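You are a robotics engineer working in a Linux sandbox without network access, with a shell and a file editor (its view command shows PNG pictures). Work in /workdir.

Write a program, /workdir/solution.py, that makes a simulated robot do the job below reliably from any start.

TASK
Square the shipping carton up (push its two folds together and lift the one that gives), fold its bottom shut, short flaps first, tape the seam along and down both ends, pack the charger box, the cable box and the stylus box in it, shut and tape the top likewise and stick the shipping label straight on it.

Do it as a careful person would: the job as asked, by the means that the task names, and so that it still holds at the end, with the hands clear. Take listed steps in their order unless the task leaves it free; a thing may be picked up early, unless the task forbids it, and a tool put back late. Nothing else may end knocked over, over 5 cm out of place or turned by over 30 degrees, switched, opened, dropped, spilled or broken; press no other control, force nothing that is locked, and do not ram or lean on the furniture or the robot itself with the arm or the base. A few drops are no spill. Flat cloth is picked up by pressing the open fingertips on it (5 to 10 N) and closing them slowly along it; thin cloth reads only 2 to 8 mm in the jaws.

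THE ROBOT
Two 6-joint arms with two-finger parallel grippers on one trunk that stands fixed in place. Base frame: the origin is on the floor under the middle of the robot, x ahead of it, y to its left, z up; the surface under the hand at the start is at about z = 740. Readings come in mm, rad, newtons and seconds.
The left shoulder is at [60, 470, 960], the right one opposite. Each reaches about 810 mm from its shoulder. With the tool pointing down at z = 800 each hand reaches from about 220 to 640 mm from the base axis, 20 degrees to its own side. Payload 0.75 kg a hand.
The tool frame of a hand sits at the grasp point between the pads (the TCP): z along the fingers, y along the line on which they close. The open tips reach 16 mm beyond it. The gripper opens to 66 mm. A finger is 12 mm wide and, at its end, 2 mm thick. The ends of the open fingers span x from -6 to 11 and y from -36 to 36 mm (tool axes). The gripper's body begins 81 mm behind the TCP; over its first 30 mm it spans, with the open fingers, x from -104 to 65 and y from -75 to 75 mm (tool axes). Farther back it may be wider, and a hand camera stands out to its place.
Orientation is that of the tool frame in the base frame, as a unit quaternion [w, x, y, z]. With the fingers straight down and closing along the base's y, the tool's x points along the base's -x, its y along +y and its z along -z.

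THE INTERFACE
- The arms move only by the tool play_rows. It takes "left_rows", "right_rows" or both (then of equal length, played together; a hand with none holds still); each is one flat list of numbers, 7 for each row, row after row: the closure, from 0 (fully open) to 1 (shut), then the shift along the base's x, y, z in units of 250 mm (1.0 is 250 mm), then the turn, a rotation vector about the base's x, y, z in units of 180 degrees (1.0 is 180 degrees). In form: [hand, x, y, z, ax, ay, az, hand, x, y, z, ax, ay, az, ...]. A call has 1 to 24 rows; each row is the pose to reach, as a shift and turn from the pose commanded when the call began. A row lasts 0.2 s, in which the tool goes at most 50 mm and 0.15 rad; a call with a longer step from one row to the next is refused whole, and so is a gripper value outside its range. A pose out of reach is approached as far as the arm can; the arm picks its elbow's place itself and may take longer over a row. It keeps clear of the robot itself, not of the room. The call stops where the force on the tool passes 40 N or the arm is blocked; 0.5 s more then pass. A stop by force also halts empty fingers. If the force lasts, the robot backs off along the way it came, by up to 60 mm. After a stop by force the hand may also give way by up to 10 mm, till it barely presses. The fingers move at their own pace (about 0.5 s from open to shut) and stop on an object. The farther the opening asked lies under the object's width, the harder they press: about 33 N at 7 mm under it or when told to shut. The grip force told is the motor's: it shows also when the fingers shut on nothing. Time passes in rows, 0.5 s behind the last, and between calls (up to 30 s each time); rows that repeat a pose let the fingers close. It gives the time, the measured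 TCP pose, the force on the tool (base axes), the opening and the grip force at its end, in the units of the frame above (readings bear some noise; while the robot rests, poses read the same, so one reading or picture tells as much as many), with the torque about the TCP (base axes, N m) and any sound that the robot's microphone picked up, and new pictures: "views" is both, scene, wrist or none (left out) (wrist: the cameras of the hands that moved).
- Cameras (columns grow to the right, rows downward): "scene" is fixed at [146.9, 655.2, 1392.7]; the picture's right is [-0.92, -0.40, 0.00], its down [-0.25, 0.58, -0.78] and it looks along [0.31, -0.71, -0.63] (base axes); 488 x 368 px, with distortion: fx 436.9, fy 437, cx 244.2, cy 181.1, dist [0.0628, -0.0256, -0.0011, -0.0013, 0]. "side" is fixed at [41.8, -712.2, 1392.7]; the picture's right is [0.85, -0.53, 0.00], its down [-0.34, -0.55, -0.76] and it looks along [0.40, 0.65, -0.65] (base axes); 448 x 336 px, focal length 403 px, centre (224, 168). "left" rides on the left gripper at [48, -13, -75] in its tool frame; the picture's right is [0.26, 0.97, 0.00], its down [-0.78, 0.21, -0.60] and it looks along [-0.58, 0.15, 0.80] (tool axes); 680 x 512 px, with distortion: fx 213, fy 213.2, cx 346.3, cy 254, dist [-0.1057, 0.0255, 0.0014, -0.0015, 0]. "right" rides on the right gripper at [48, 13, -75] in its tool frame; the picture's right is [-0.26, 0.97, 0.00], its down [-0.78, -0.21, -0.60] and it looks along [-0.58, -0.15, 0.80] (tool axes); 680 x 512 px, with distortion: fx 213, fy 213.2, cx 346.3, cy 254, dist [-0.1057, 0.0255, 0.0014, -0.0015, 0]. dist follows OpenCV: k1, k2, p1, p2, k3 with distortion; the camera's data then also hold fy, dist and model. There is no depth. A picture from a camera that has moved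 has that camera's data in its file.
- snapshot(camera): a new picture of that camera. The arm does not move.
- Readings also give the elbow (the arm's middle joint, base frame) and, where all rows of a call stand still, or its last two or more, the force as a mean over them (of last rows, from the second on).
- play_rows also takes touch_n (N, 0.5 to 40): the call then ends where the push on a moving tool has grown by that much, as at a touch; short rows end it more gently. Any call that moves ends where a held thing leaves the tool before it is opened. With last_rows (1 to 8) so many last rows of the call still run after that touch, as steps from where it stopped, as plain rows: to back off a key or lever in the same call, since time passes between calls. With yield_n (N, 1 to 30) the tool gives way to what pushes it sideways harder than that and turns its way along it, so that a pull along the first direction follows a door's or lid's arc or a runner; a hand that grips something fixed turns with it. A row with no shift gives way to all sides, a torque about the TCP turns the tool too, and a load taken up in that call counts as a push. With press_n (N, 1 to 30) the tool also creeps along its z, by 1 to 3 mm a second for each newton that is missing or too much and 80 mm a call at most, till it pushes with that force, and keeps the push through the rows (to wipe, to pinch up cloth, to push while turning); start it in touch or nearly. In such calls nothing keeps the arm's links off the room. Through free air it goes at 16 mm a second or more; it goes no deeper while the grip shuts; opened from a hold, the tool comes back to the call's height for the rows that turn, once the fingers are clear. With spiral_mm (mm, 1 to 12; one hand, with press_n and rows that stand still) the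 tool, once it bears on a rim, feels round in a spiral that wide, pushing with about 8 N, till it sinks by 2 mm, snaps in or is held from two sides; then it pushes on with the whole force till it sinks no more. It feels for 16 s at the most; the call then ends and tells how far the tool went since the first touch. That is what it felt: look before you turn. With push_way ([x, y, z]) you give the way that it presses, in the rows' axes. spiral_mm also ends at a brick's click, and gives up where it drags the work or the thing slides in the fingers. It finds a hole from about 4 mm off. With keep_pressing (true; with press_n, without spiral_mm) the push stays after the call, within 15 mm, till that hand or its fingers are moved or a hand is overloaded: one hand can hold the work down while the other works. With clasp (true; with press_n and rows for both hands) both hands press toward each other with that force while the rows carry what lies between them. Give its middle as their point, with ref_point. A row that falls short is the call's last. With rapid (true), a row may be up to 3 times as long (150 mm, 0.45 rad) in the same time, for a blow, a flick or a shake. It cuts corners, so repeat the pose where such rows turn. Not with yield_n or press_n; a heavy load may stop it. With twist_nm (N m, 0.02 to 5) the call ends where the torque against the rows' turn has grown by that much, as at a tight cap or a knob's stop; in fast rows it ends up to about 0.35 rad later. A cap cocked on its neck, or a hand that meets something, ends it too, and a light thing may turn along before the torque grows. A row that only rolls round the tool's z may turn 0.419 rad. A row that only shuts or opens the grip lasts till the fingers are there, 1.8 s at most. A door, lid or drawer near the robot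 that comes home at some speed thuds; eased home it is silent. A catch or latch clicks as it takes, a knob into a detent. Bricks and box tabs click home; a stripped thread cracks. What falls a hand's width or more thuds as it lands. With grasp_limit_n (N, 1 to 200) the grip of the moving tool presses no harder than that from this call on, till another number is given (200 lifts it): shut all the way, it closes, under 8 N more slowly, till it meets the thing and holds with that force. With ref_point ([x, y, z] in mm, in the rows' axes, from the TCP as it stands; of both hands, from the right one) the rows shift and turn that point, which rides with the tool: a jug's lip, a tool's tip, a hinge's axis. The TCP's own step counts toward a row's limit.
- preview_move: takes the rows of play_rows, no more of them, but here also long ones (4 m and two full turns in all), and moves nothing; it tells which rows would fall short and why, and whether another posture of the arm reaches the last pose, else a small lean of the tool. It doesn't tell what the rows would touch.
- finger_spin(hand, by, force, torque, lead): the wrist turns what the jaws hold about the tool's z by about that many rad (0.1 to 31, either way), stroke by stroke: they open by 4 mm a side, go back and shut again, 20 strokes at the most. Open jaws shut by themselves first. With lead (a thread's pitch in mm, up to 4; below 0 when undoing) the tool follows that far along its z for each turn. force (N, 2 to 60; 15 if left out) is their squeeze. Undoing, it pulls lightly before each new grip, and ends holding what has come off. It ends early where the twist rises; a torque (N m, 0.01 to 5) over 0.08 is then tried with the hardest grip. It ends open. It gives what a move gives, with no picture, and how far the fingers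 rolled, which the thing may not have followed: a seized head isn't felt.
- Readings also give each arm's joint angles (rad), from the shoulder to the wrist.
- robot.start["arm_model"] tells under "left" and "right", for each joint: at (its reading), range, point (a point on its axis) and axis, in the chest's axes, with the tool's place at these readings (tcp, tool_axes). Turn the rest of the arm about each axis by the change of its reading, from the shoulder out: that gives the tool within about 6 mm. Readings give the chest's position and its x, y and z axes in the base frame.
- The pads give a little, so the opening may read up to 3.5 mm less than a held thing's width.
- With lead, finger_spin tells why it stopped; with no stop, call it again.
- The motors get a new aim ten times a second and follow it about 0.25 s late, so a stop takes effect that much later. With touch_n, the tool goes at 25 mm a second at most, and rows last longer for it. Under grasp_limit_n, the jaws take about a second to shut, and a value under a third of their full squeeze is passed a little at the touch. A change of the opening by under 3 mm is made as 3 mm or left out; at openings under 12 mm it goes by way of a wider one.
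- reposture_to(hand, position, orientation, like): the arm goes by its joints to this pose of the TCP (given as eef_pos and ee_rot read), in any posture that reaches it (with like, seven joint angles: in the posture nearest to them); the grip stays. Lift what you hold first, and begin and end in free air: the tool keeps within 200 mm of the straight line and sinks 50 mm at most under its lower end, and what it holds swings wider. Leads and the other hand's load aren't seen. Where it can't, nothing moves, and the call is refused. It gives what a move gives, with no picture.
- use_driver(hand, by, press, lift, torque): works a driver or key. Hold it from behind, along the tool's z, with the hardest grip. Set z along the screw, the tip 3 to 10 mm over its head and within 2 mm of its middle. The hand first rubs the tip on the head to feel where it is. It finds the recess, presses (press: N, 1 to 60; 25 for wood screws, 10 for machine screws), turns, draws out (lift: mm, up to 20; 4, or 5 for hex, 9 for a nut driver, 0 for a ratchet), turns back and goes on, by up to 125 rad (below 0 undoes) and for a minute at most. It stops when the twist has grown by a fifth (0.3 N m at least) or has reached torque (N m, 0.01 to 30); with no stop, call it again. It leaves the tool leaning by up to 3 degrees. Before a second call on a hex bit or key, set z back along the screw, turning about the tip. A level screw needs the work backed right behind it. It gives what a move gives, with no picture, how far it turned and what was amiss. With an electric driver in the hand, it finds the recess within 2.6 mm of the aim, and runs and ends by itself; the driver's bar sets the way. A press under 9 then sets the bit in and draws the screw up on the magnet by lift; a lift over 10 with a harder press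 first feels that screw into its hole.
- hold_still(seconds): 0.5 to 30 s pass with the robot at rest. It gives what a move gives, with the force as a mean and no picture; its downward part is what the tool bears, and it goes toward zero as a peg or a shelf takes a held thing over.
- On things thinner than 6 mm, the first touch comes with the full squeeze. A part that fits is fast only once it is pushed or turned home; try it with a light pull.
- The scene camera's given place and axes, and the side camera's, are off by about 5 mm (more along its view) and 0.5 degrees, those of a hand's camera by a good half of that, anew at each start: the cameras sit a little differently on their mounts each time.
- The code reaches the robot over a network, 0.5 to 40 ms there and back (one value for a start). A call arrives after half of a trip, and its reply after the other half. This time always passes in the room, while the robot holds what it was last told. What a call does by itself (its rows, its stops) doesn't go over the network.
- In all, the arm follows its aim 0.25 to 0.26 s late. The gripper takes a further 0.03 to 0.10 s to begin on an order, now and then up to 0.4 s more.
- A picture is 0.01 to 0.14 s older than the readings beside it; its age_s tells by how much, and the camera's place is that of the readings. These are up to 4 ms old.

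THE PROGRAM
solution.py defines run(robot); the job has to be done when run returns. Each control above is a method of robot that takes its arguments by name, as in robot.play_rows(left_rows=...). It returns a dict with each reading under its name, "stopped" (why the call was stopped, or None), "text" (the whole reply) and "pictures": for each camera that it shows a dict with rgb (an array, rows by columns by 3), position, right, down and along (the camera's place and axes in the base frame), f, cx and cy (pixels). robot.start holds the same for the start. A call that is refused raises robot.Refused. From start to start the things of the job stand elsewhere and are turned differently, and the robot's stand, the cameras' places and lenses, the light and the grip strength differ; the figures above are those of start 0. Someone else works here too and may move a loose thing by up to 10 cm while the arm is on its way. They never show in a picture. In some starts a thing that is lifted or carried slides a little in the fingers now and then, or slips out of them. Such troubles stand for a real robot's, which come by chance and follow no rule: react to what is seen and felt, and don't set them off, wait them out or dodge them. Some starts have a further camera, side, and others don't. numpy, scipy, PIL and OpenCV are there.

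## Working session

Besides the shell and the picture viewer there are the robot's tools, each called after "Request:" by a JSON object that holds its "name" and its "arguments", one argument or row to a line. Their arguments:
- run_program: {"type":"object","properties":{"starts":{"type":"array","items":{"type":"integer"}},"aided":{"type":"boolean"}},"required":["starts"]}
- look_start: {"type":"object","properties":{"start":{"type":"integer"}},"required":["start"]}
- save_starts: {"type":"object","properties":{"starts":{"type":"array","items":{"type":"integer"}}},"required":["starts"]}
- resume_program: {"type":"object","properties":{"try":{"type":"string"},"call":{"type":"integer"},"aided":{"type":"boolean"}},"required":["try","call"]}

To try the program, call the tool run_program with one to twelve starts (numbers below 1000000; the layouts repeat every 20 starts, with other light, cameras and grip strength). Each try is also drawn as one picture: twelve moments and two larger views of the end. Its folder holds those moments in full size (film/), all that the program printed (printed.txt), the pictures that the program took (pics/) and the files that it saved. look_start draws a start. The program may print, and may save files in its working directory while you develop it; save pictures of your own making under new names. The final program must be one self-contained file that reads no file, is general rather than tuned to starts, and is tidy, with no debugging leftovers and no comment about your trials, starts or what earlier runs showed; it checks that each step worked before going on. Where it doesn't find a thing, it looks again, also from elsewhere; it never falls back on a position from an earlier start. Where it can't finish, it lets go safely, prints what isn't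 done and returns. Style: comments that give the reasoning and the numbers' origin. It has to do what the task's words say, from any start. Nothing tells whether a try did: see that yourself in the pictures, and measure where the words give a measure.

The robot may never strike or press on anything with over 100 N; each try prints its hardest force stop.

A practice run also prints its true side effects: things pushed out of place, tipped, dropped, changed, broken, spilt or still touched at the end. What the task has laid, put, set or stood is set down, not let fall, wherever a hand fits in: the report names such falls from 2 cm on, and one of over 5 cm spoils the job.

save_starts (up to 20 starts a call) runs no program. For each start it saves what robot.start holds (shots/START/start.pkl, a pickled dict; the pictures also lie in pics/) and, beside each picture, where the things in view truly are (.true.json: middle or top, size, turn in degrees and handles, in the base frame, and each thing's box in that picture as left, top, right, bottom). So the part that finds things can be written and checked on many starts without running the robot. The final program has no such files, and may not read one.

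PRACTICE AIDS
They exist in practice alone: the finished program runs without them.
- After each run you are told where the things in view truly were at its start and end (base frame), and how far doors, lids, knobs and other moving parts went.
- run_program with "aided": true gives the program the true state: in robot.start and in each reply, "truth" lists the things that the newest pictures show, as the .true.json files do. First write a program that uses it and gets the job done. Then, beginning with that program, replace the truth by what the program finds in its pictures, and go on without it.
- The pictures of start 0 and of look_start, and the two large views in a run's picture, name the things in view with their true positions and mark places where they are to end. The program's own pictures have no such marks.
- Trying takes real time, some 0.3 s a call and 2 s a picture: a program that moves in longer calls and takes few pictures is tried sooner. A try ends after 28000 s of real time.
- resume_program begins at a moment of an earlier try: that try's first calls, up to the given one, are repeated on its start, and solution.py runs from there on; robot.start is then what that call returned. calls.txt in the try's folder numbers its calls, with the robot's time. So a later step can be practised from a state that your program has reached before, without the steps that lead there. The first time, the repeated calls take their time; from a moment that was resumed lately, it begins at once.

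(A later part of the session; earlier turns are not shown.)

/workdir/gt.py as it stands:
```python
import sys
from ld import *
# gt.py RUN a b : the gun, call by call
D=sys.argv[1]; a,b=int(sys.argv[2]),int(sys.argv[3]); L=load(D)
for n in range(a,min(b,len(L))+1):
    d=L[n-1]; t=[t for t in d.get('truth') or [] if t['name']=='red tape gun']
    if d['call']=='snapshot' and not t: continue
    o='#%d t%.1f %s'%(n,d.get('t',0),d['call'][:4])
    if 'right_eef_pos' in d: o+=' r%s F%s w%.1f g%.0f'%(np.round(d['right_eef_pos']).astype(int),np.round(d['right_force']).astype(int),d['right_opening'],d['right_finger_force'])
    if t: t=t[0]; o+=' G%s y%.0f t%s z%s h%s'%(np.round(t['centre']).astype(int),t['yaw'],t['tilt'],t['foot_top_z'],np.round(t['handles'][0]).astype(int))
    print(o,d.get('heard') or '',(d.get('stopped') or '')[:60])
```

```bash
cd /workdir && cat src/58_sight.py && python3 gt.py runs/093_start23 425 500
```

```text
# ------------------------------------------------------------------- looking

def survey_views(rig, attempt=0):
    """Views of the whole table; each further attempt takes them from other places."""
    views = []
    for hand, spots in (("right", ((330, -270, 80), (620, -250, 55), (420, -590, 80))),
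                        ("left", ((300, 40, 88), (520, 40, 65), (380, 300, 85)))):
        park(rig, HANDS[hand == "left"])
        for x, y, dip in spots:
            target = vec(x + (0, 40, -40)[attempt], y + (0, 90, -90)[attempt], TABLE)
            gaze(rig, hand, target, (0, 20 * SIDE[hand]), (dip,), 340 if dip > 60 else 420, (0, 180))
            views.append(look(rig, hand))
    park(rig, "left")
    return views + [look(rig, name) for name in rig.fixed]


def seek(job, name, spot, views=None):
    """Look over the table, again and again, till spot finds its thing in the views."""
    if not (views and spot(views)) and not any(spot(survey_views(job.rig, attempt)) for attempt in range(3)):
        raise Failed("the %s is not found" % name)


def table_top(job):
    return job.front, job.front + 600, -900, job.left_edge - 15


def survey(job):
    rig = job.rig
    # Till the things are found, the arms keep above the low ones and away from the leaflet at the back.
    rig.things["unknown"] = [block(shift(400, 0, TABLE), (1000, 2000, 180)), block(shift(780, -200, TABLE), (500, 1200, 540))]
    flat, views = calibrate(rig)
    job.lay_flat(flat)
    views += survey_views(rig)
    shade(job, views)
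    find_table(job, views)
    seek(job, "leaflet", lambda v: spot_leaflet(job, v), views)
    seek(job, "label", lambda v: spot_label(job, v, table_top(job)), views)
    seek_gun(job, views)
    job.gun_place = job.gun
    for box in job.boxes.values():
        seek(job, box.name, lambda v: spot_box(job, v, table_top(job), box, [box.size]), views)
    del rig.things["unknown"]


def sight_box(job, hand, box):
    """Is the box still under this hand? If so, its place is known more exactly."""
    return spot_box(job, [look(job.rig, hand)], around(box.frame, 110), box, [box.size])


def find_box(job, box):
    """A box that has fallen may lie on any face, and also in the carton."""
    if job.carton and job.carton.turned and shows_inside(job, box):
        return job.put_inside(box)
    length, width, height = BOXES[box.name]
    sizes = [(length, width, height), (length, height, width)] + [(width, height, length)] * (length < 100)
    seek(job, box.name, lambda views: spot_box(job, views, table_top(job), box, sizes))


def sight_flat(job):
    rig = job.rig
    park(rig, "left")
    for reach, dip in ((130, 80), (250, 70), (250, 88)):
        gaze(rig, "right", job.flat[:3, 3], (0, 20), (dip,), 330, (0, 180))
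        views = look_round(rig)
        shade(job, views, "carton")
        region = around(job.flat, reach)
        flat = find_flat(views[1], region[:2], region[2:], yaw_of(job.flat) + vec(-45, 46))
        flat, share = fit_lying(views, CARD, flat, lambda eye: flat_outline()[:10], (10, 6, 3))
        print('   flat share %.2f' % share)
        if share > 0.5:
            return job.lay_flat(flat)
    raise Failed("the flat carton is not found")


def carton_views(job, hands, distance=350):
    """Views from all cameras; these hands first turn theirs to the carton."""
    middle = at(job.carton.frame, (0, 0, 25))
    for hand in hands:
        gaze(job.rig, hand, middle, np.array((65, 80)) * SIDE[hand], (45,), distance)
    views = look_round(job.rig)
    shade(job, views, "carton", "flaps", "worked flaps")
    return views


def sight_carton(job, hands=HANDS):
    """A true fit explains 60 to 85 % of the visible edges, one that is a centimetre off about half."""
    for distance, least in ((350, 0.58), (400, 0.45)):
        views = carton_views(job, hands, distance)
        carton, share = measure_carton(views, job.carton, False)
        if share < 0.68:
            carton, share = surest([(carton, share)] + [measure_carton(views, guess, True) for guess in [job.carton] + job.doubts])
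        print('   carton share %.2f' % share)
        if share > least:
            job.doubts = []
            job.set_carton(carton)
            return views
    raise Failed("the carton is not found")


def shows_inside(job, box):
    """Does the box's colour show in the carton, on a third of its narrow side at least?"""
    gaze(job.rig, "right", job.carton.frame[:3, 3], (0, 30), (80, 88), 230, (0, 180, 90, -90))
    view = look(job.rig, "right")
    x, y = np.meshgrid(np.arange(-70, 71, CELL), np.arange(-105, 106, CELL))
    points = at(job.carton.frame, np.dstack([x, y, np.full(x.shape, 30 - RIM[LEFT])]))
    pixels = view.project(points)
    area = CELL ** 2 * (view.sees(pixels) & (view.like(BOX_COLOURS[box.name], pixels) > 0.5)).sum()
    print('   inside', box.name, area)
    return area > BOXES[box.name][0] * BOXES[box.name][2] / 3


def seek_gun(job, views=None):
    seek(job, "tape gun", lambda v: spot_gun(job, v, table_top(job)), views)


def sight_gun(job):
    """Does the gun still lie where it was thought to? One on its back may not show from so near."""
    before = job.gun
    if spot_gun(job, [look(job.rig, "right")], around(job.gun, 200)) or before[2, 2] < 0:
        return gap(before, job.gun)[0] < 25
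    seek_gun(job)
    return False


def sight_hold(job):
    view, tool = look(job.rig, "right"), job.rig.arms["right"].tool
    view.free[:] = 1
    gun, share = fit_hold(view, tool @ job.hold)
    print('   hold share %.2f' % share)
    if share < 0.4:
        raise Failed("the tape gun is not in the hand")
    set_hold(job, inv(tool) @ gun)


def sight_label(job, move=True):
    if move:
        gaze(job.rig, "left", job.label[:3, 3], (-20, -50), (65,), 170, (0, 180, 90, -90))
    if not spot_label(job, [look(job.rig, "left")], around(job.label, 170)):
        seek(job, "label", lambda views: spot_label(job, views, table_top(job)))


def sight_held_label(job):
    """How the label sits in the left hand, which holds it over the carton."""
    pinch = over_carton(job, *LAYING[0][:2])
    gaze(job.rig, "right", at(pinch, (40, 0, -30)), (90,), (60, 70), 170, (0, 180))
    slide, share = fit_held_label(look(job.rig, "right"), pinch)
    if share < 0.4:
        raise Failed("the label is not in the hand")
    return slide


def sight_stuck_label(job):
    """The label in the carton's frame; None if it is not on the carton."""
    label, share = find_label(sight_carton(job), 2 * TOP, around(job.carton.frame, 150))
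    print('   stuck label share %.2f' % share)
    return inv(job.carton.frame) @ label if share > 0.4 else None
#425 t0.0 snap G[ 404 -499  975] y1 t79 z[819.0, 1132.0] h[ 386 -517 1067]  
#426 t0.0 snap G[ 404 -499  975] y1 t79 z[819.0, 1132.0] h[ 386 -517 1067]  
#427 t0.0 snap G[ 404 -499  975] y1 t79 z[819.0, 1132.0] h[ 386 -517 1067]  
#428 t787.0 play r[ 381 -519 1054] F[ 6  0 -2] w21.6 g31 G[ 404 -499  975] y1 t79 z[819.0, 1132.0] h[ 386 -517 1067]  
#429 t791.6 play r[ 381 -519 1054] F[ 4 -1 -4] w21.6 g31 G[ 403 -499  975] y1 t79 z[819.0, 1132.0] h[ 386 -517 1067]  
#430 t793.0 play r[ 381 -519 1054] F[ 5 -1 -4] w21.6 g32 G[ 403 -499  975] y1 t79 z[819.0, 1132.0] h[ 386 -517 1067]  
#431 t795.3 play r[ 381 -519 1054] F[ 5 -1 -3] w21.6 g31 G[ 403 -499  976] y1 t79 z[819.0, 1132.0] h[ 385 -517 1067]  
#432 t798.8 play r[ 402 -300 1156] F[ 3 -1  2] w21.6 g32 G[ 398 -240 1099] y100 t90 z[938.0, 1260.0] h[ 410 -307 1165]  
#433 t799.6 play r[ 402 -299 1141] F[6 2 3] w21.6 g31 G[ 397 -238 1084] y100 t90 z[923.0, 1245.0] h[ 410 -306 1150]  
#434 t0.0 snap G[ 397 -238 1084] y100 t90 z[923.0, 1245.0] h[ 410 -306 1150]  
#435 t800.5 play r[ 399 -300 1148] F[  2   2 -11] w21.6 g32 G[ 394 -240 1092] y101 t90 z[930.0, 1253.0] h[ 406 -308 1158]  
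#436 t0.0 snap G[ 394 -240 1092] y101 t90 z[931.0, 1253.0] h[ 406 -308 1158]  
#437 t801.5 play r[ 399 -301 1150] F[-6 -3 -9] w21.6 g31 G[ 394 -241 1094] y101 t90 z[932.0, 1255.0] h[ 407 -308 1160]  
#438 t0.0 snap G[ 394 -241 1094] y101 t90 z[932.0, 1255.0] h[ 407 -308 1160]  
#439 t802.4 play r[ 400 -300 1148] F[-3 -2 -2] w21.6 g31 G[ 395 -240 1092] y101 t90 z[930.0, 1253.0] h[ 408 -307 1157]  
#440 t0.0 snap G[ 395 -240 1091] y101 t90 z[930.0, 1253.0] h[ 408 -307 1157]  
#441 t804.1 play r[ 404 -300 1119] F[ 5 -1 12] w22.0 g32 G[ 401 -235 1070] y98 t90 z[913.0, 1226.0] h[ 411 -309 1128] rip 
#442 t807.7 play r[ 404 -327 1153] F[-7 -4  2] w22.0 g32 G[ 407 -289 1080] y94 t88 z[914.0, 1246.0] h[ 411 -333 1165] rip, rip, rip 
#443 t0.0 snap G[ 407 -289 1080] y94 t88 z[914.0, 1246.0] h[ 411 -333 1165]  
#444 t809.0 play r[ 406 -330 1154] F[-4  2  9] w22.3 g32 G[ 410 -296 1079] y92 t88 z[915.0, 1244.0] h[ 413 -335 1166] rip 
#445 t814.4 play r[ 439 -555 1002] F[-7  8 -3] w21.6 g32 G[ 433 -474  998] y100 t89 z[890.0, 1105.0] h[ 449 -567 1011]  
#446 t815.2 play r[ 440 -560  992] F[-7  8 -2] w21.6 g31 G[ 434 -479  991] y100 t89 z[890.0, 1093.0] h[ 450 -572 1000]  
#447 t816.0 play r[ 439 -555  984] F[ 0 -2  1] w21.6 g32 G[ 432 -474  984] y100 t89 z[883.0, 1085.0] h[ 449 -567  992]  
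#448 t0.0 snap G[ 432 -474  984] y100 t89 z[882.0, 1085.0] h[ 449 -567  992]  
#449 t817.0 play r[ 440 -556  985] F[ 1  0 -1] w21.6 g31 G[ 435 -476  990] y99 t90 z[897.0, 1083.0] h[ 450 -569  993]  
#450 t0.0 snap G[ 435 -476  990] y99 t90 z[897.0, 1083.0] h[ 450 -569  993]  
#451 t818.3 play r[ 436 -538  986] F[  8 -14 -10] w21.6 g32 G[ 433 -458  989] y98 t90 z[893.0, 1086.0] h[ 446 -552  994] rip 
#452 t820.1 play r[ 436 -539  942] F[ 2 -8  1] w22.0 g32 G[ 434 -458  944] y98 t89 z[845.0, 1043.0] h[ 447 -552  951] rip 
#453 t823.1 play r[ 442 -575 1054] F[  0  -1 -10] w22.0 g32 G[ 440 -510 1005] y100 t91 z[846.0, 1164.0] h[ 451 -581 1067] snap 
#454 t825.5 play r[ 430 -485 1190] F[  2  -1 -11] w22.0 g31 G[ 430 -442 1120] y99 t90 z[954.0, 1285.0] h[ 438 -488 1203]  
#455 t827.3 play r[ 430 -485 1191] F[  3  -2 -10] w22.0 g32 G[ 431 -442 1120] y99 t90 z[955.0, 1286.0] h[ 438 -488 1204]  
#456 t831.6 play r[ 430 -485 1193] F[ 3  0 -7] w22.0 g32 G[ 430 -442 1122] y99 t90 z[957.0, 1287.0] h[ 438 -487 1205]  
#457 t836.4 play r[ 639 -586 1005] F[-14   8  -4] w22.0 g32 G[ 655 -559  930] y21 t76 z[772.0, 1088.0] h[ 643 -582 1021]  
#458 t837.7 play r[ 640 -587 1011] F[-7  3 -4] w22.0 g31 G[ 657 -560  936] y20 t76 z[778.0, 1094.0] h[ 644 -583 1028]  
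#459 t839.2 play r[ 640 -585 1011] F[-11   7  -7] w22.0 g31 G[ 656 -558  936] y22 t76 z[779.0, 1094.0] h[ 643 -582 1027]  
#460 t840.6 play r[ 640 -587 1014] F[-3  1 -3] w22.0 g31 G[ 656 -561  939] y20 t76 z[781.0, 1097.0] h[ 643 -584 1031]  
#461 t845.6 play r[ 518 -652  854] F[10 -4 -3] w20.5 g31 G[ 553 -666  815] y-73 t75 z[718.0, 912.0] h[ 523 -583  850]  stopped in row 22 (right hand): the held thing left the tool
#462 t0.0 snap G[ 553 -666  815] y-73 t75 z[718.0, 912.0] h[ 523 -583  850]  
#463 t846.6 play r[ 518 -652  854] F[ 7 -2 -3] w34.9 g1 G[ 552 -658  810] y-70 t79 z[729.0, 890.0] h[ 518 -573  835]  
#464 t847.7 play r[ 506 -659  913] F[ 0  1 -7] w34.6 g0 G[ 527 -636  789] y-50 t90 z[676.0, 903.0] h[ 466 -565  772]  
#465 t848.8 play r[ 506 -659  962] F[ 0  0 -7] w34.6 g0 G[ 527 -636  789] y-50 t90 z[676.0, 903.0] h[ 466 -565  772]  
#466 t849.6 play r[ 505 -659  963] F[ 0 -1 -7] w34.6 g0 G[ 527 -636  789] y-50 t90 z[676.0, 903.0] h[ 466 -565  772]  
#467 t850.3 play r[ 506 -660  963] F[ 1  0 -7] w34.6 g0 G[ 527 -636  789] y-50 t90 z[676.0, 903.0] h[ 466 -565  772]  
#468 t854.1 play r[ 312 -379 1119] F[8 2 6] w34.6 g0  
#469 t856.0 play r[ 315 -274 1087] F[0 0 6] w34.6 g0  
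#471 t857.8 play r[ 426 -317 1114] F[9 4 5] w34.6 g0  
#473 t861.4 play r[ 405 -590 1086] F[-9  5 -8] w34.6 g0 G[ 527 -636  789] y-50 t90 z[676.0, 903.0] h[ 466 -565  772]  
#474 t0.0 snap G[ 527 -636  789] y-50 t90 z[676.0, 903.0] h[ 466 -565  772]  
#475 t864.6 play r[ 312 -380 1118] F[9 2 5] w34.6 g0  
#476 t870.0 play r[ 310 -379 1118] F[8 2 5] w34.6 g0  
#477 t872.1 play r[ 310 -379 1118] F[7 2 4] w34.6 g0  
#479 t873.7 play r[ 310 -379 1118] F[6 2 3] w34.6 g0  
#481 t876.8 play r[ 310 -379 1118] F[7 2 2] w34.6 g0  
#483 t882.2 play r[ 310 -380 1118] F[5 3 4] w34.6 g0  
#484 t885.6 play r[ 309 -380 1118] F[4 3 2] w34.6 g0  
#487 t889.6 play r[ 354 -183 1087] F[ -7 -10  -6] w34.6 g0  
#489 t891.3 play r[ 465 -227 1115] F[11  8  5] w34.6 g0  
#491 t894.5 play r[ 445 -498 1086] F[ 9 -1  1] w34.6 g0 G[ 527 -636  789] y-50 t90 z[676.0, 903.0] h[ 466 -565  772]  
#492 t0.0 snap G[ 527 -636  789] y-50 t90 z[676.0, 903.0] h[ 466 -565  772]  
#493 t896.7 play r[ 312 -380 1119] F[10  2  5] w34.6 g0  
#494 t900.1 play r[ 311 -379 1118] F[8 2 4] w34.6 g0  
#496 t901.6 play r[ 311 -379 1118] F[7 1 4] w34.6 g0  
#498 t904.6 play r[ 310 -380 1118] F[7 2 3] w34.6 g0  
#500 t906.6 play r[ 310 -380 1118] F[6 2 3] w34.6 g0  
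```

View /workdir/runs/093_start23/film.png

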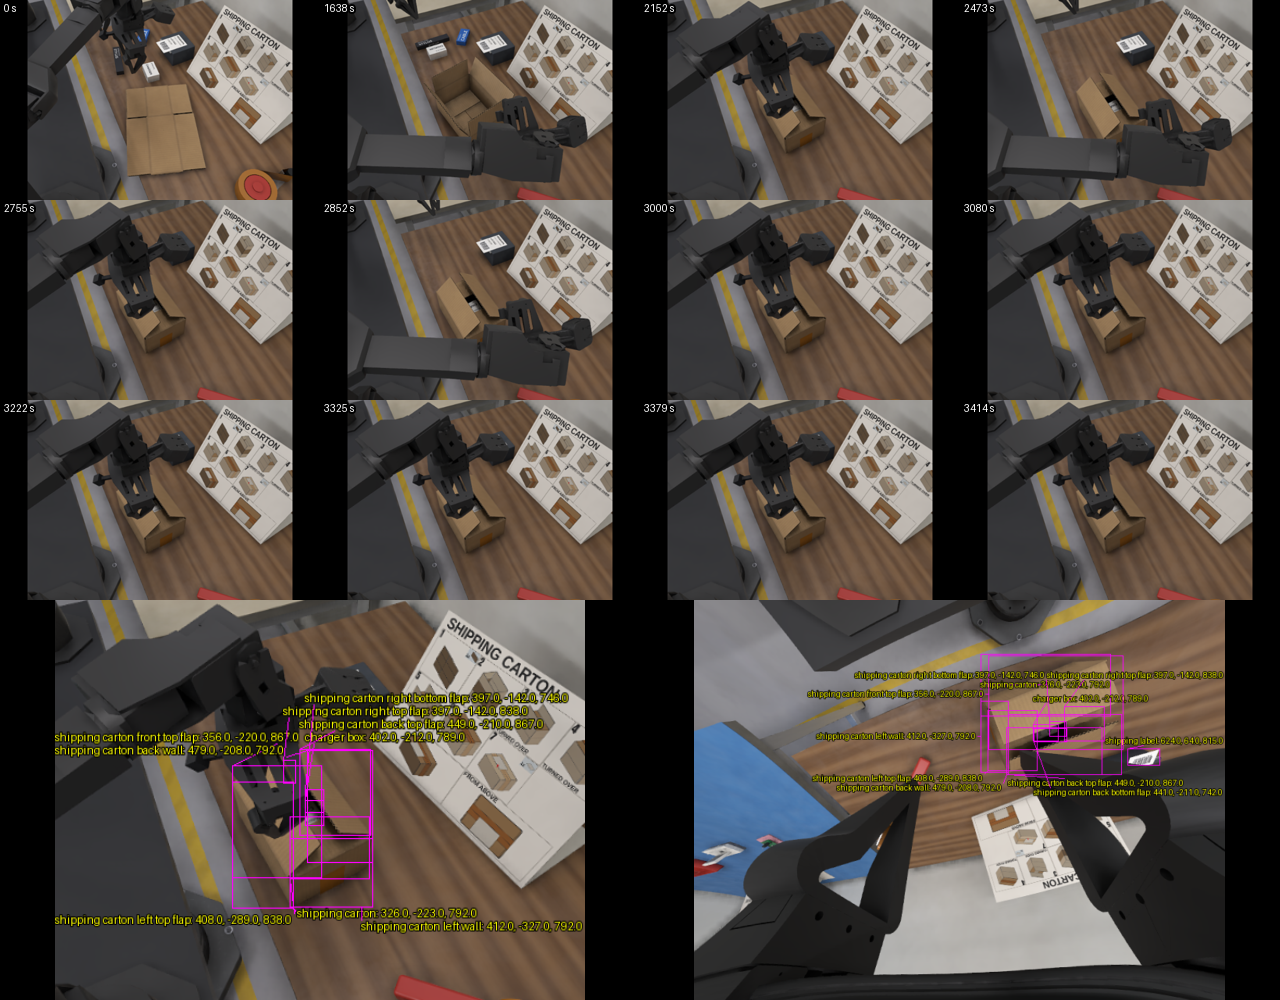

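```bash
cd /workdir && cat gt.py && cat sv.py && python3 gt.py runs/093_start23 255 425 | cut -c1-150 | grep -v snap | head -120
```

```text
import sys
from ld import *
# gt.py RUN a b : the gun, call by call
D=sys.argv[1]; a,b=int(sys.argv[2]),int(sys.argv[3]); L=load(D)
for n in range(a,min(b,len(L))+1):
    d=L[n-1]; t=[t for t in d.get('truth') or [] if t['name']=='red tape gun']
    if d['call']=='snapshot' and not t: continue
    o='#%d t%.1f %s'%(n,d.get('t',0),d['call'][:4])
    if 'right_eef_pos' in d: o+=' r%s F%s w%.1f g%.0f'%(np.round(d['right_eef_pos']).astype(int),np.round(d['right_force']).astype(int),d['right_opening'],d['right_finger_force'])
    if t: t=t[0]; o+=' G%s y%.0f t%s z%s h%s'%(np.round(t['centre']).astype(int),t['yaw'],t['tilt'],t['foot_top_z'],np.round(t['handles'][0]).astype(int))
    print(o,d.get('heard') or '',(d.get('stopped') or '')[:60])
import sys
from ld import *
# sv.py RUN kind n [size] : the views of a record, cropped round the carton, with the fitted model
def show(D,kind,n,size=400,dots=True):
    r=min(records(D,kind),key=lambda r:abs(r['n']-n)); job=rjob(r); V=rviews(r)[-4:]; ims=[]
    for v in V:
        p=v.project(at(job.carton.frame,list(itertools.product((-110,110),(-150,150),(-60,90))))); lo=np.maximum(p.min(0),0).astype(int); hi=np.minimum(p.max(0),v.rgb.shape[1::-1]).astype(int)
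        if (hi-lo).min()<20: continue
        im=bgr(v); im[v.free==0]=im[v.free==0]//2+np.uint8([60,0,0]); s=size/(hi-lo).max(); im=cv2.resize(im[lo[1]:hi[1],lo[0]:hi[0]],None,fx=s,fy=s,interpolation=cv2.INTER_CUBIC)
        if dots:
            P,_=edge_points(job.carton.edges(),7)
            for q in (v.project(P[exposed(v,P,job.carton.blocks())])-lo+.5)*s: cv2.circle(im,tuple(map(int,q)),1,(0,255,0),-1)
        o=np.zeros((size,size,3),np.uint8); o[:im.shape[0],:im.shape[1]]=im[:size,:size]; ims.append(o)
    return np.hstack(ims+[np.zeros((size,size,3),np.uint8)]*(4-len(ims)))
if __name__=='__main__':
    a=sys.argv[1:]; cv2.imwrite('/tmp/a.png',np.vstack([show('runs/'+D,'sight_carton',int(n),360) for D,n in zip(a[::2],a[1::2])]))
#256 t509.5 play r[ 395 -460 1134] F[11 -4  4] w0.0 g23 G[ 554 -613  769] y27 t0 z[740.0, 798.0] h[ 479 -671  769]  
#257 t510.2 play r[ 390 -462 1134] F[12 -4  5] w0.0 g23 G[ 554 -613  769] y27 t0 z[740.0, 798.0] h[ 479 -671  769]  
#262 t513.8 play r[ 389 -462 1134] F[10 -2  3] w0.0 g24 G[ 554 -613  769] y27 t0 z[740.0, 798.0] h[ 479 -671  769]  
#263 t514.9 play r[ 389 -463 1134] F[ 9 -2  2] w49.7 g0 G[ 554 -613  769] y27 t0 z[740.0, 798.0] h[ 479 -671  769]  
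#264 t517.9 play r[ 496 -663  870] F[-11   7   1] w49.7 g0 G[ 554 -613  769] y27 t0 z[740.0, 798.0] h[ 479 -671  769]  
#265 t519.4 play r[ 498 -664  870] F[-12   6   1] w49.7 g0 G[ 554 -613  769] y27 t0 z[740.0, 798.0] h[ 479 -671  769]  
#267 t521.0 play r[ 494 -665  809] F[ 3 -1  4] w49.7 g0 G[ 554 -613  769] y27 t0 z[740.0, 798.0] h[ 479 -671  769]  
#269 t522.4 play r[ 492 -665  780] F[ 3 -1  4] w49.7 g0 G[ 554 -613  769] y27 t0 z[740.0, 798.0] h[ 479 -671  769]  
#270 t523.4 play r[ 492 -665  780] F[ 5 -1  8] w21.6 g32 G[ 554 -612  769] y27 t0 z[740.0, 798.0] h[ 478 -670  769]  
#271 t527.5 play r[ 607 -604 1054] F[-22   7 -12] w21.6 g32 G[ 649 -561  981] y28 t48 z[847.0, 1114.0] h[ 601 -606 1050]  
#272 t532.7 play r[ 381 -519 1053] F[10 -5  0] w22.0 g32 G[ 441 -499  977] y1 t52 z[838.0, 1116.0] h[ 383 -517 1050]  
#273 t533.8 play r[ 381 -519 1054] F[11 -1 -2] w22.0 g19 G[ 417 -499  964] y1 t71 z[810.0, 1119.0] h[ 387 -517 1053]  
#274 t535.0 play r[ 380 -519 1053] F[ 7 -2 -1] w22.0 g16 G[ 416 -499  963] y0 t71 z[809.0, 1118.0] h[ 386 -517 1052]  
#275 t536.1 play r[ 380 -519 1053] F[ 8 -2 -3] w22.0 g10 G[ 403 -499  960] y0 t81 z[804.0, 1116.0] h[ 388 -517 1052]  
#276 t537.2 play r[ 380 -519 1053] F[ 8 -2 -1] w21.6 g31 G[ 403 -499  960] y1 t81 z[804.0, 1116.0] h[ 388 -517 1052]  
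#278 t540.1 play r[ 380 -519 1053] F[ 7 -1 -2] w21.6 g31 G[ 403 -499  960] y1 t81 z[804.0, 1116.0] h[ 388 -517 1052]  
#283 t542.0 play r[ 380 -519 1053] F[ 5 -2 -3] w21.6 g32 G[ 403 -499  960] y1 t81 z[804.0, 1116.0] h[ 388 -516 1052]  
#284 t546.5 play r[ 380 -519 1053] F[ 6 -2 -4] w21.6 g32 G[ 402 -499  960] y1 t81 z[804.0, 1116.0] h[ 387 -516 1052]  
#285 t547.9 play r[ 380 -519 1053] F[ 5  0 -3] w21.6 g32 G[ 402 -499  960] y1 t81 z[804.0, 1116.0] h[ 387 -516 1052]  
#286 t549.4 play r[ 380 -519 1053] F[ 5 -2 -2] w21.6 g31 G[ 402 -499  960] y1 t81 z[804.0, 1116.0] h[ 387 -516 1052]  
#287 t550.8 play r[ 380 -519 1054] F[ 6  0 -4] w21.6 g32 G[ 402 -499  960] y1 t81 z[804.0, 1116.0] h[ 387 -516 1052]  
#288 t553.1 play r[ 380 -519 1054] F[ 5 -2 -5] w21.6 g31 G[ 402 -499  960] y1 t81 z[804.0, 1116.0] h[ 387 -516 1052]  
#289 t556.8 play r[ 407 -306 1167] F[11  1  3] w21.6 g31 G[ 400 -238 1099] y101 t90 z[937.0, 1260.0] h[ 413 -305 1165]  
#290 t557.6 play r[ 407 -305 1152] F[11  2  2] w21.6 g31 G[ 400 -237 1084] y101 t90 z[922.0, 1245.0] h[ 413 -304 1150]  
#292 t558.5 play r[ 405 -304 1158] F[  2   0 -12] w21.6 g31 G[ 397 -236 1090] y102 t91 z[929.0, 1251.0] h[ 411 -303 1156]  
#294 t559.6 play r[ 404 -304 1160] F[ -1   1 -12] w21.6 g31 G[ 397 -236 1091] y102 t90 z[930.0, 1253.0] h[ 411 -303 1157]  
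#296 t560.5 play r[ 405 -305 1161] F[ -4   0 -12] w21.6 g32 G[ 397 -237 1092] y102 t90 z[931.0, 1254.0] h[ 411 -304 1158]  
#298 t562.1 play r[ 408 -304 1130] F[ 4  0 12] w22.0 g32 G[ 402 -230 1070] y99 t90 z[913.0, 1226.0] h[ 414 -304 1128] rip 
#299 t565.7 play r[ 409 -325 1166] F[-7 -3  2] w22.3 g32 G[ 409 -283 1080] y98 t89 z[915.0, 1246.0] h[ 415 -327 1164] rip, rip 
#301 t567.0 play r[ 407 -332 1168] F[ 6  3 15] w22.3 g32 G[ 410 -296 1079] y92 t88 z[915.0, 1244.0] h[ 414 -333 1167] rip 
#302 t572.5 play r[ 449 -564 1005] F[-6  9 -2] w21.6 g31 G[ 439 -470  995] y101 t89 z[885.0, 1105.0] h[ 457 -562 1009]  
#303 t573.2 play r[ 450 -568  994] F[-8  8 -2] w21.6 g32 G[ 440 -474  988] y101 t89 z[884.0, 1093.0] h[ 458 -567  998]  
#304 t574.0 play r[ 449 -564  986] F[ 0 -2  1] w21.6 g31 G[ 438 -470  980] y101 t89 z[875.0, 1084.0] h[ 457 -563  990]  
#306 t575.1 play r[ 451 -566  990] F[-8  8 -2] w21.6 g31 G[ 441 -472  991] y101 t90 z[897.0, 1085.0] h[ 459 -565  994]  
#308 t576.0 play r[ 451 -566  990] F[ 5 -4 -5] w21.6 g31 G[ 442 -472  992] y100 t89 z[898.0, 1085.0] h[ 459 -566  994]  
#310 t577.2 play r[ 446 -548  991] F[  8 -14  -9] w22.0 g32 G[ 439 -454  990] y99 t89 z[893.0, 1088.0] h[ 454 -548  996] rip 
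#311 t579.0 play r[ 446 -548  947] F[ 2 -8  0] w22.0 g32 G[ 440 -454  945] y99 t88 z[844.0, 1045.0] h[ 455 -547  952] rip 
#313 t584.4 play r[ 439 -486 1205] F[  1  -2 -11] w22.0 g32 G[ 437 -439 1121] y100 t90 z[956.0, 1286.0] h[ 445 -484 1204]  
#314 t586.3 play r[ 439 -485 1206] F[ 4 -1 -9] w22.0 g32 G[ 437 -439 1122] y100 t90 z[956.0, 1287.0] h[ 445 -484 1205]  
#315 t590.6 play r[ 438 -486 1208] F[ 5  0 -7] w22.0 g32 G[ 437 -439 1123] y99 t90 z[958.0, 1289.0] h[ 445 -484 1207]  
#316 t595.3 play r[ 634 -588 1018] F[-14   7  -6] w22.0 g32 G[ 651 -562  928] y18 t79 z[770.0, 1087.0] h[ 641 -583 1021]  
#317 t596.6 play r[ 635 -590 1026] F[-7  4 -4] w22.0 g32 G[ 653 -563  936] y18 t78 z[777.0, 1094.0] h[ 642 -585 1028]  
#318 t598.0 play r[ 635 -588 1024] F[-8  4 -5] w22.0 g32 G[ 652 -561  935] y18 t78 z[776.0, 1093.0] h[ 642 -583 1027]  
#319 t599.3 play r[ 635 -588 1025] F[-9  5 -6] w22.0 g32 G[ 652 -562  936] y19 t78 z[778.0, 1094.0] h[ 642 -584 1028]  
#320 t604.6 play r[ 493 -665  826] F[-12   6   1] w22.0 g27 G[ 408 -690  795] y-151 t168 z[734.0, 857.0] h[ 496 -661  815]  
#321 t605.8 play r[ 489 -668  792] F[-11   4   3] w22.0 g27 G[ 400 -695  775] y-151 t176 z[736.0, 815.0] h[ 490 -665  781]  
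#322 t606.7 play r[ 490 -669  792] F[-7  2  4] w49.7 g0 G[ 411 -697  767] y-151 t176 z[727.0, 808.0] h[ 500 -666  761]  
#323 t608.3 play r[ 490 -667  882] F[-1  0 -8] w49.7 g0 G[ 410 -696  767] y-150 t176 z[727.0, 808.0] h[ 500 -666  761]  
#325 t613.3 play r[ 316 -273 1093] F[8 6 4] w49.7 g0  
#327 t615.1 play r[ 427 -316 1121] F[10  5  6] w49.7 g0  
#329 t618.7 play r[ 405 -589 1094] F[-8  4 -8] w49.7 g0 G[ 410 -696  767] y-150 t176 z[727.0, 808.0] h[ 500 -666  761]  
#331 t621.9 play r[ 313 -379 1126] F[10  3  6] w49.7 g0  
#332 t627.3 play r[ 311 -378 1126] F[8 2 4] w49.7 g0  
#333 t629.4 play r[ 311 -378 1126] F[6 2 3] w49.7 g0  
#335 t630.8 play r[ 311 -378 1126] F[6 2 3] w49.7 g0  
#337 t633.8 play r[ 310 -378 1125] F[4 1 2] w49.7 g0  
#339 t639.2 play r[ 310 -379 1126] F[3 1 1] w49.7 g0  
#340 t642.8 play r[ 310 -378 1126] F[4 1 0] w49.7 g0  
#343 t647.0 play r[ 310 -378 1126] F[3 0 2] w49.7 g0  
#344 t650.8 play r[ 327 -455 1149] F[ 8 -4  5] w49.7 g0  
#349 t652.6 play r[ 327 -455 1149] F[ 5 -5  3] w0.0 g25  
#350 t655.4 play r[ 327 -455 1149] F[ 4 -3  1] w0.0 g25  
#351 t656.7 play r[ 326 -455 1149] F[ 4 -3  2] w0.0 g25  
#352 t660.7 play r[ 505 -283  980] F[-14  -6  -4] w0.0 g26  
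#353 t662.0 play r[ 506 -280  966] F[-14  -6  -3] w0.0 g25  
#354 t663.2 play r[ 505 -280  916] F[4 1 4] w0.0 g26  
#355 t664.5 play r[ 503 -281  914] F[-10  -5   0] w0.0 g25  
#356 t665.9 play r[ 507 -280  918] F[-7 -3  1] w0.0 g25  
#357 t667.2 play r[ 504 -282  916] F[-4 -2  3] w0.0 g24  
#358 t672.6 play r[ 341 -322  916] F[10  0 -1] w0.0 g26  
#359 t673.9 play r[ 315 -306  916] F[10  1  0] w0.0 g25  
#360 t675.5 play r[ 316 -321  966] F[ 0  1 -8] w0.0 g25  
#361 t678.4 play r[ 317 -321  967] F[ 1  2 -5] w0.0 g25  
#362 t681.6 play r[ 331 -453 1139] F[ 2  0 -7] w0.0 g26  
#367 t683.0 play r[ 331 -453 1141] F[ 1  0 -6] w0.0 g25  
#368 t686.6 play r[ 331 -454 1142] F[ 2  0 -4] w0.0 g25  
#369 t688.0 play r[ 331 -454 1142] F[ 1  0 -4] w0.0 g25  
#370 t692.1 play r[ 526 -268  966] F[-17  -6  -3] w0.0 g25  
#371 t693.5 play r[ 527 -266  963] F[-17  -8  -5] w0.0 g25  
#372 t694.8 play r[ 524 -268  963] F[-16  -7  -3] w0.0 g25  
#373 t696.1 play r[ 525 -267  963] F[-15  -6  -2] w0.0 g25  
#374 t697.3 play r[ 525 -266  914] F[4 1 5] w0.0 g25  
#375 t698.6 play r[ 524 -266  912] F[-4 -1  3] w0.0 g25  
#376 t700.2 play r[ 527 -267  915] F[1 0 4] w0.0 g25  
#377 t701.5 play r[ 526 -267  914] F[4 1 4] w0.0 g25  
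#378 t706.1 play r[ 363 -344  911] F[12  0 -1] w0.0 g25  
#379 t707.5 play r[ 365 -358  961] F[ 1  1 -7] w0.0 g25  
#380 t709.8 play r[ 365 -358  962] F[ 1  0 -8] w0.0 g25  
#381 t712.2 play r[ 393 -463 1139] F[ 0  2 -7] w0.0 g25 G[ 410 -696  767] y-150 t176 z[727.0, 808.0] h[ 500 -666  761]  
#386 t718.3 play r[ 393 -463 1142] F[ 2  0 -4] w0.0 g24 G[ 410 -696  767] y-150 t176 z[727.0, 808.0] h[ 500 -666  761]  
#387 t720.8 play r[ 393 -463 1142] F[ 2 -1 -3] w0.0 g25 G[ 410 -696  767] y-150 t176 z[727.0, 808.0] h[ 500 -666  761]  
#388 t721.9 play r[ 392 -463 1142] F[ 1  0 -3] w65.9 g0 G[ 410 -696  767] y-150 t176 z[727.0, 808.0] h[ 500 -666  761]  
#389 t726.7 play r[ 316 -272 1084] F[9 7 6] w65.9 g0  
#391 t728.5 play r[ 428 -317 1110] F[10  6  6] w65.9 g0  
#393 t732.1 play r[ 407 -588 1082] F[-10   6  -8] w65.9 g0 G[ 410 -696  767] y-150 t176 z[727.0, 808.0] h[ 500 -666  761]  
#395 t735.3 play r[ 313 -379 1116] F[11  2  6] w65.9 g0  
#396 t740.7 play r[ 312 -378 1115] F[9 2 5] w65.9 g0  
#397 t742.8 play r[ 312 -378 1115] F[7 1 3] w65.9 g0  
#399 t744.3 play r[ 312 -379 1115] F[7 2 2] w65.9 g0  
#401 t747.3 play r[ 311 -379 1115] F[6 1 2] w65.9 g0  
#403 t752.7 play r[ 311 -379 1115] F[4 1 1] w65.9 g0  
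#404 t756.1 play r[ 311 -379 1115] F[4 1 1] w65.9 g0  
#407 t761.2 play r[ 481 -679  865] F[-11   5   1] w65.9 g0 G[ 410 -696  767] y-150 t176 z[727.0, 808.0] h[ 500 -666  761]  
#408 t762.5 play r[ 481 -679  862] F[-12   6  -1] w65.9 g0 G[ 410 -696  767] y-150 t176 z[727.0, 808.0] h[ 500 -666  761]  
#409 t763.9 play r[ 479 -678  864] F[-12   5   1] w65.9 g0 G[ 410 -696  767] y-150 t176 z[727.0, 808.0] h[ 500 -666  761]  
#410 t765.4 play r[ 482 -680  864] F[-8  4  2] w65.9 g0 G[ 410 -696  767] y-150 t176 z[727.0, 808.0] h[ 500 -666  761]  
#412 t767.1 play r[ 480 -680  801] F[ 2 -1  5] w65.9 g0 G[ 410 -696  767] y-150 t176 z[727.0, 808.0] h[ 500 -666  761]  
#414 t768.5 play r[ 480 -680  773] F[ 4 -2  4] w65.9 g0 G[ 410 -696  767] y-150 t176 z[727.0, 808.0] h[ 500 -666  761]  
#415 t769.6 play r[ 480 -680  773] F[ 5 -3  7] w22.0 g32 G[ 411 -696  767] y-151 t176 z[727.0, 808.0] h[ 500 -666  761]  
#416 t773.8 play r[ 367 -745 1044] F[  1   0 -12] w21.6 g32 G[ 306 -759  992] y-150 t142 z[874.0, 1111.0] h[ 378 -737 1050]  
#417 t777.8 play r[ 382 -520 1055] F[ 9 -4  0] w21.6 g32 G[ 424 -500  983] y1 t62 z[834.0, 1132.0] h[ 380 -518 1066]  
#418 t778.9 play r[ 382 -520 1055] F[ 9 -3 -2] w22.0 g20 G[ 423 -500  983] y1 t62 z[834.0, 1132.0] h[ 380 -517 1066]  
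#419 t780.0 play r[ 382 -520 1055] F[11 -3 -1] w22.0 g16 G[ 416 -499  980] y1 t69 z[826.0, 1133.0] h[ 382 -517 1067]  
#420 t781.2 play r[ 381 -520 1055] F[ 8 -3 -2] w22.0 g10 G[ 404 -500  975] y1 t79 z[819.0, 1132.0] h[ 386 -517 1067]  
#421 t782.3 play r[ 381 -519 1055] F[ 8 -3 -1] w21.6 g31 G[ 404 -499  976] y1 t79 z[819.0, 1132.0] h[ 386 -517 1067]  
#423 t785.2 play r[ 381 -519 1054] F[ 6 -1 -3] w21.6 g31 G[ 404 -499  975] y1 t79 z[819.0, 1132.0] h[ 386 -517 1067]  
```

```bash
cd /workdir && ./ot runs/093_start24 runs/093_start22 runs/093_start20 runs/093_start26 runs/093_start30 2>&1 | cut -c1-300 | head -80
```

```text
#### runs/093_start24
3:  #221 STOP stopped in row 1 (right hand): the held thing left the tool; the commanded pose is now the measured one
[4 gaps [-165..165] n34] [4 gaps [-165..165] n18] [4 gaps [-165..165] n18] [4 gaps [-165..165] n18] [4 gaps [-165..165] n18] [4 gaps [-165..165] n18] [4 gaps [-165..165] n16] [4 gaps [-165..165] n16] [4 gaps [65..165] n12] [4 gaps [-165..165] n16] [4 gaps [-165..145] n14] [4 gaps [-165..145] n8] [4 
[9 gaps [-145..145] n30] 9:  #1545 STOP stopped in row 10 (right hand): the held thing left the tool; the commanded pose is now the measured one
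9: #1545 TROUBLE Failed('a move was stopped (stopped in row 10 (right hand): the held thing left the tool; the commanded pose is now the measured one)') tape:2269 lay_strip:
[9 gaps [-145..145] n30] [9 gaps [45..145] n12] [9 gaps [-145..165] n15] [9 gaps [-145..-45] n11] [9 gaps [-125..-115] n2] [9 gaps []..[] n0] 
#### runs/093_start22
1:  #157 STOP stopped in row 4 (left hand): the held thing left the tool; the commanded pose is now the measured one
3:  #320 STOP stopped in row 1 (right hand): the held thing left the tool; the commanded pose is now the measured one
[4 gaps [-165..165] n34] [4 gaps [45..165] n14] [4 gaps [-165..165] n17] [4 gaps [-165..-45] n13] [4 gaps []..[] n0] 7:  #754 STOP stopped in row 4 (right hand): the held thing left the tool; the commanded pose is now the measured one
8:  #840 STOP stopped in row 1 (right hand): the held thing left the tool; the commanded pose is now the measured one
[9 gaps [-145..145] n30] [9 gaps [45..145] n12] [9 gaps [-165..165] n17] [9 gaps [-145..-45] n11] [9 gaps []..[] n0] 
#### runs/093_start20
3:  #201 STOP stopped in row 1 (right hand): the held thing left the tool; the commanded pose is now the measured one
[4 gaps [-165..165] n34] [4 gaps [-165..165] n13] [4 gaps [65..165] n12] [4 gaps [-165..165] n16] [4 gaps [-165..-65] n11] [4 gaps []..[] n0] [9 gaps [-145..145] n30] [9 gaps [65..145] n10] [9 gaps [-145..165] n14] [9 gaps [-145..-65] n9] [9 gaps []..[] n0] 
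#### runs/093_start26
[4 gaps [-165..165] n34] [4 gaps [45..165] n13] [4 gaps [-165..165] n19] [4 gaps [-165..-45] n13] [4 gaps []..[] n0] 8:  #737 STOP stopped in row 1 (right hand): the held thing left the tool; the commanded pose is now the measured one
[9 gaps [-145..145] n30] [9 gaps [65..145] n10] [9 gaps [-155..165] n14] [9 gaps [-145..-65] n9] [9 gaps []..[] n0] 
#### runs/093_start30
[4 gaps [-165..165] n34] [4 gaps [65..165] n12] [4 gaps [-165..165] n16] [4 gaps [-165..-65] n11] [4 gaps []..[] n0] 8:  #756 STOP stopped in row 1 (right hand): the held thing left the tool; the commanded pose is now the measured one
[9 gaps [-145..145] n30] [9 gaps [45..145] n12] [9 gaps [-145..165] n16] [9 gaps [-145..-45] n11] [9 gaps []..[] n0] 
```

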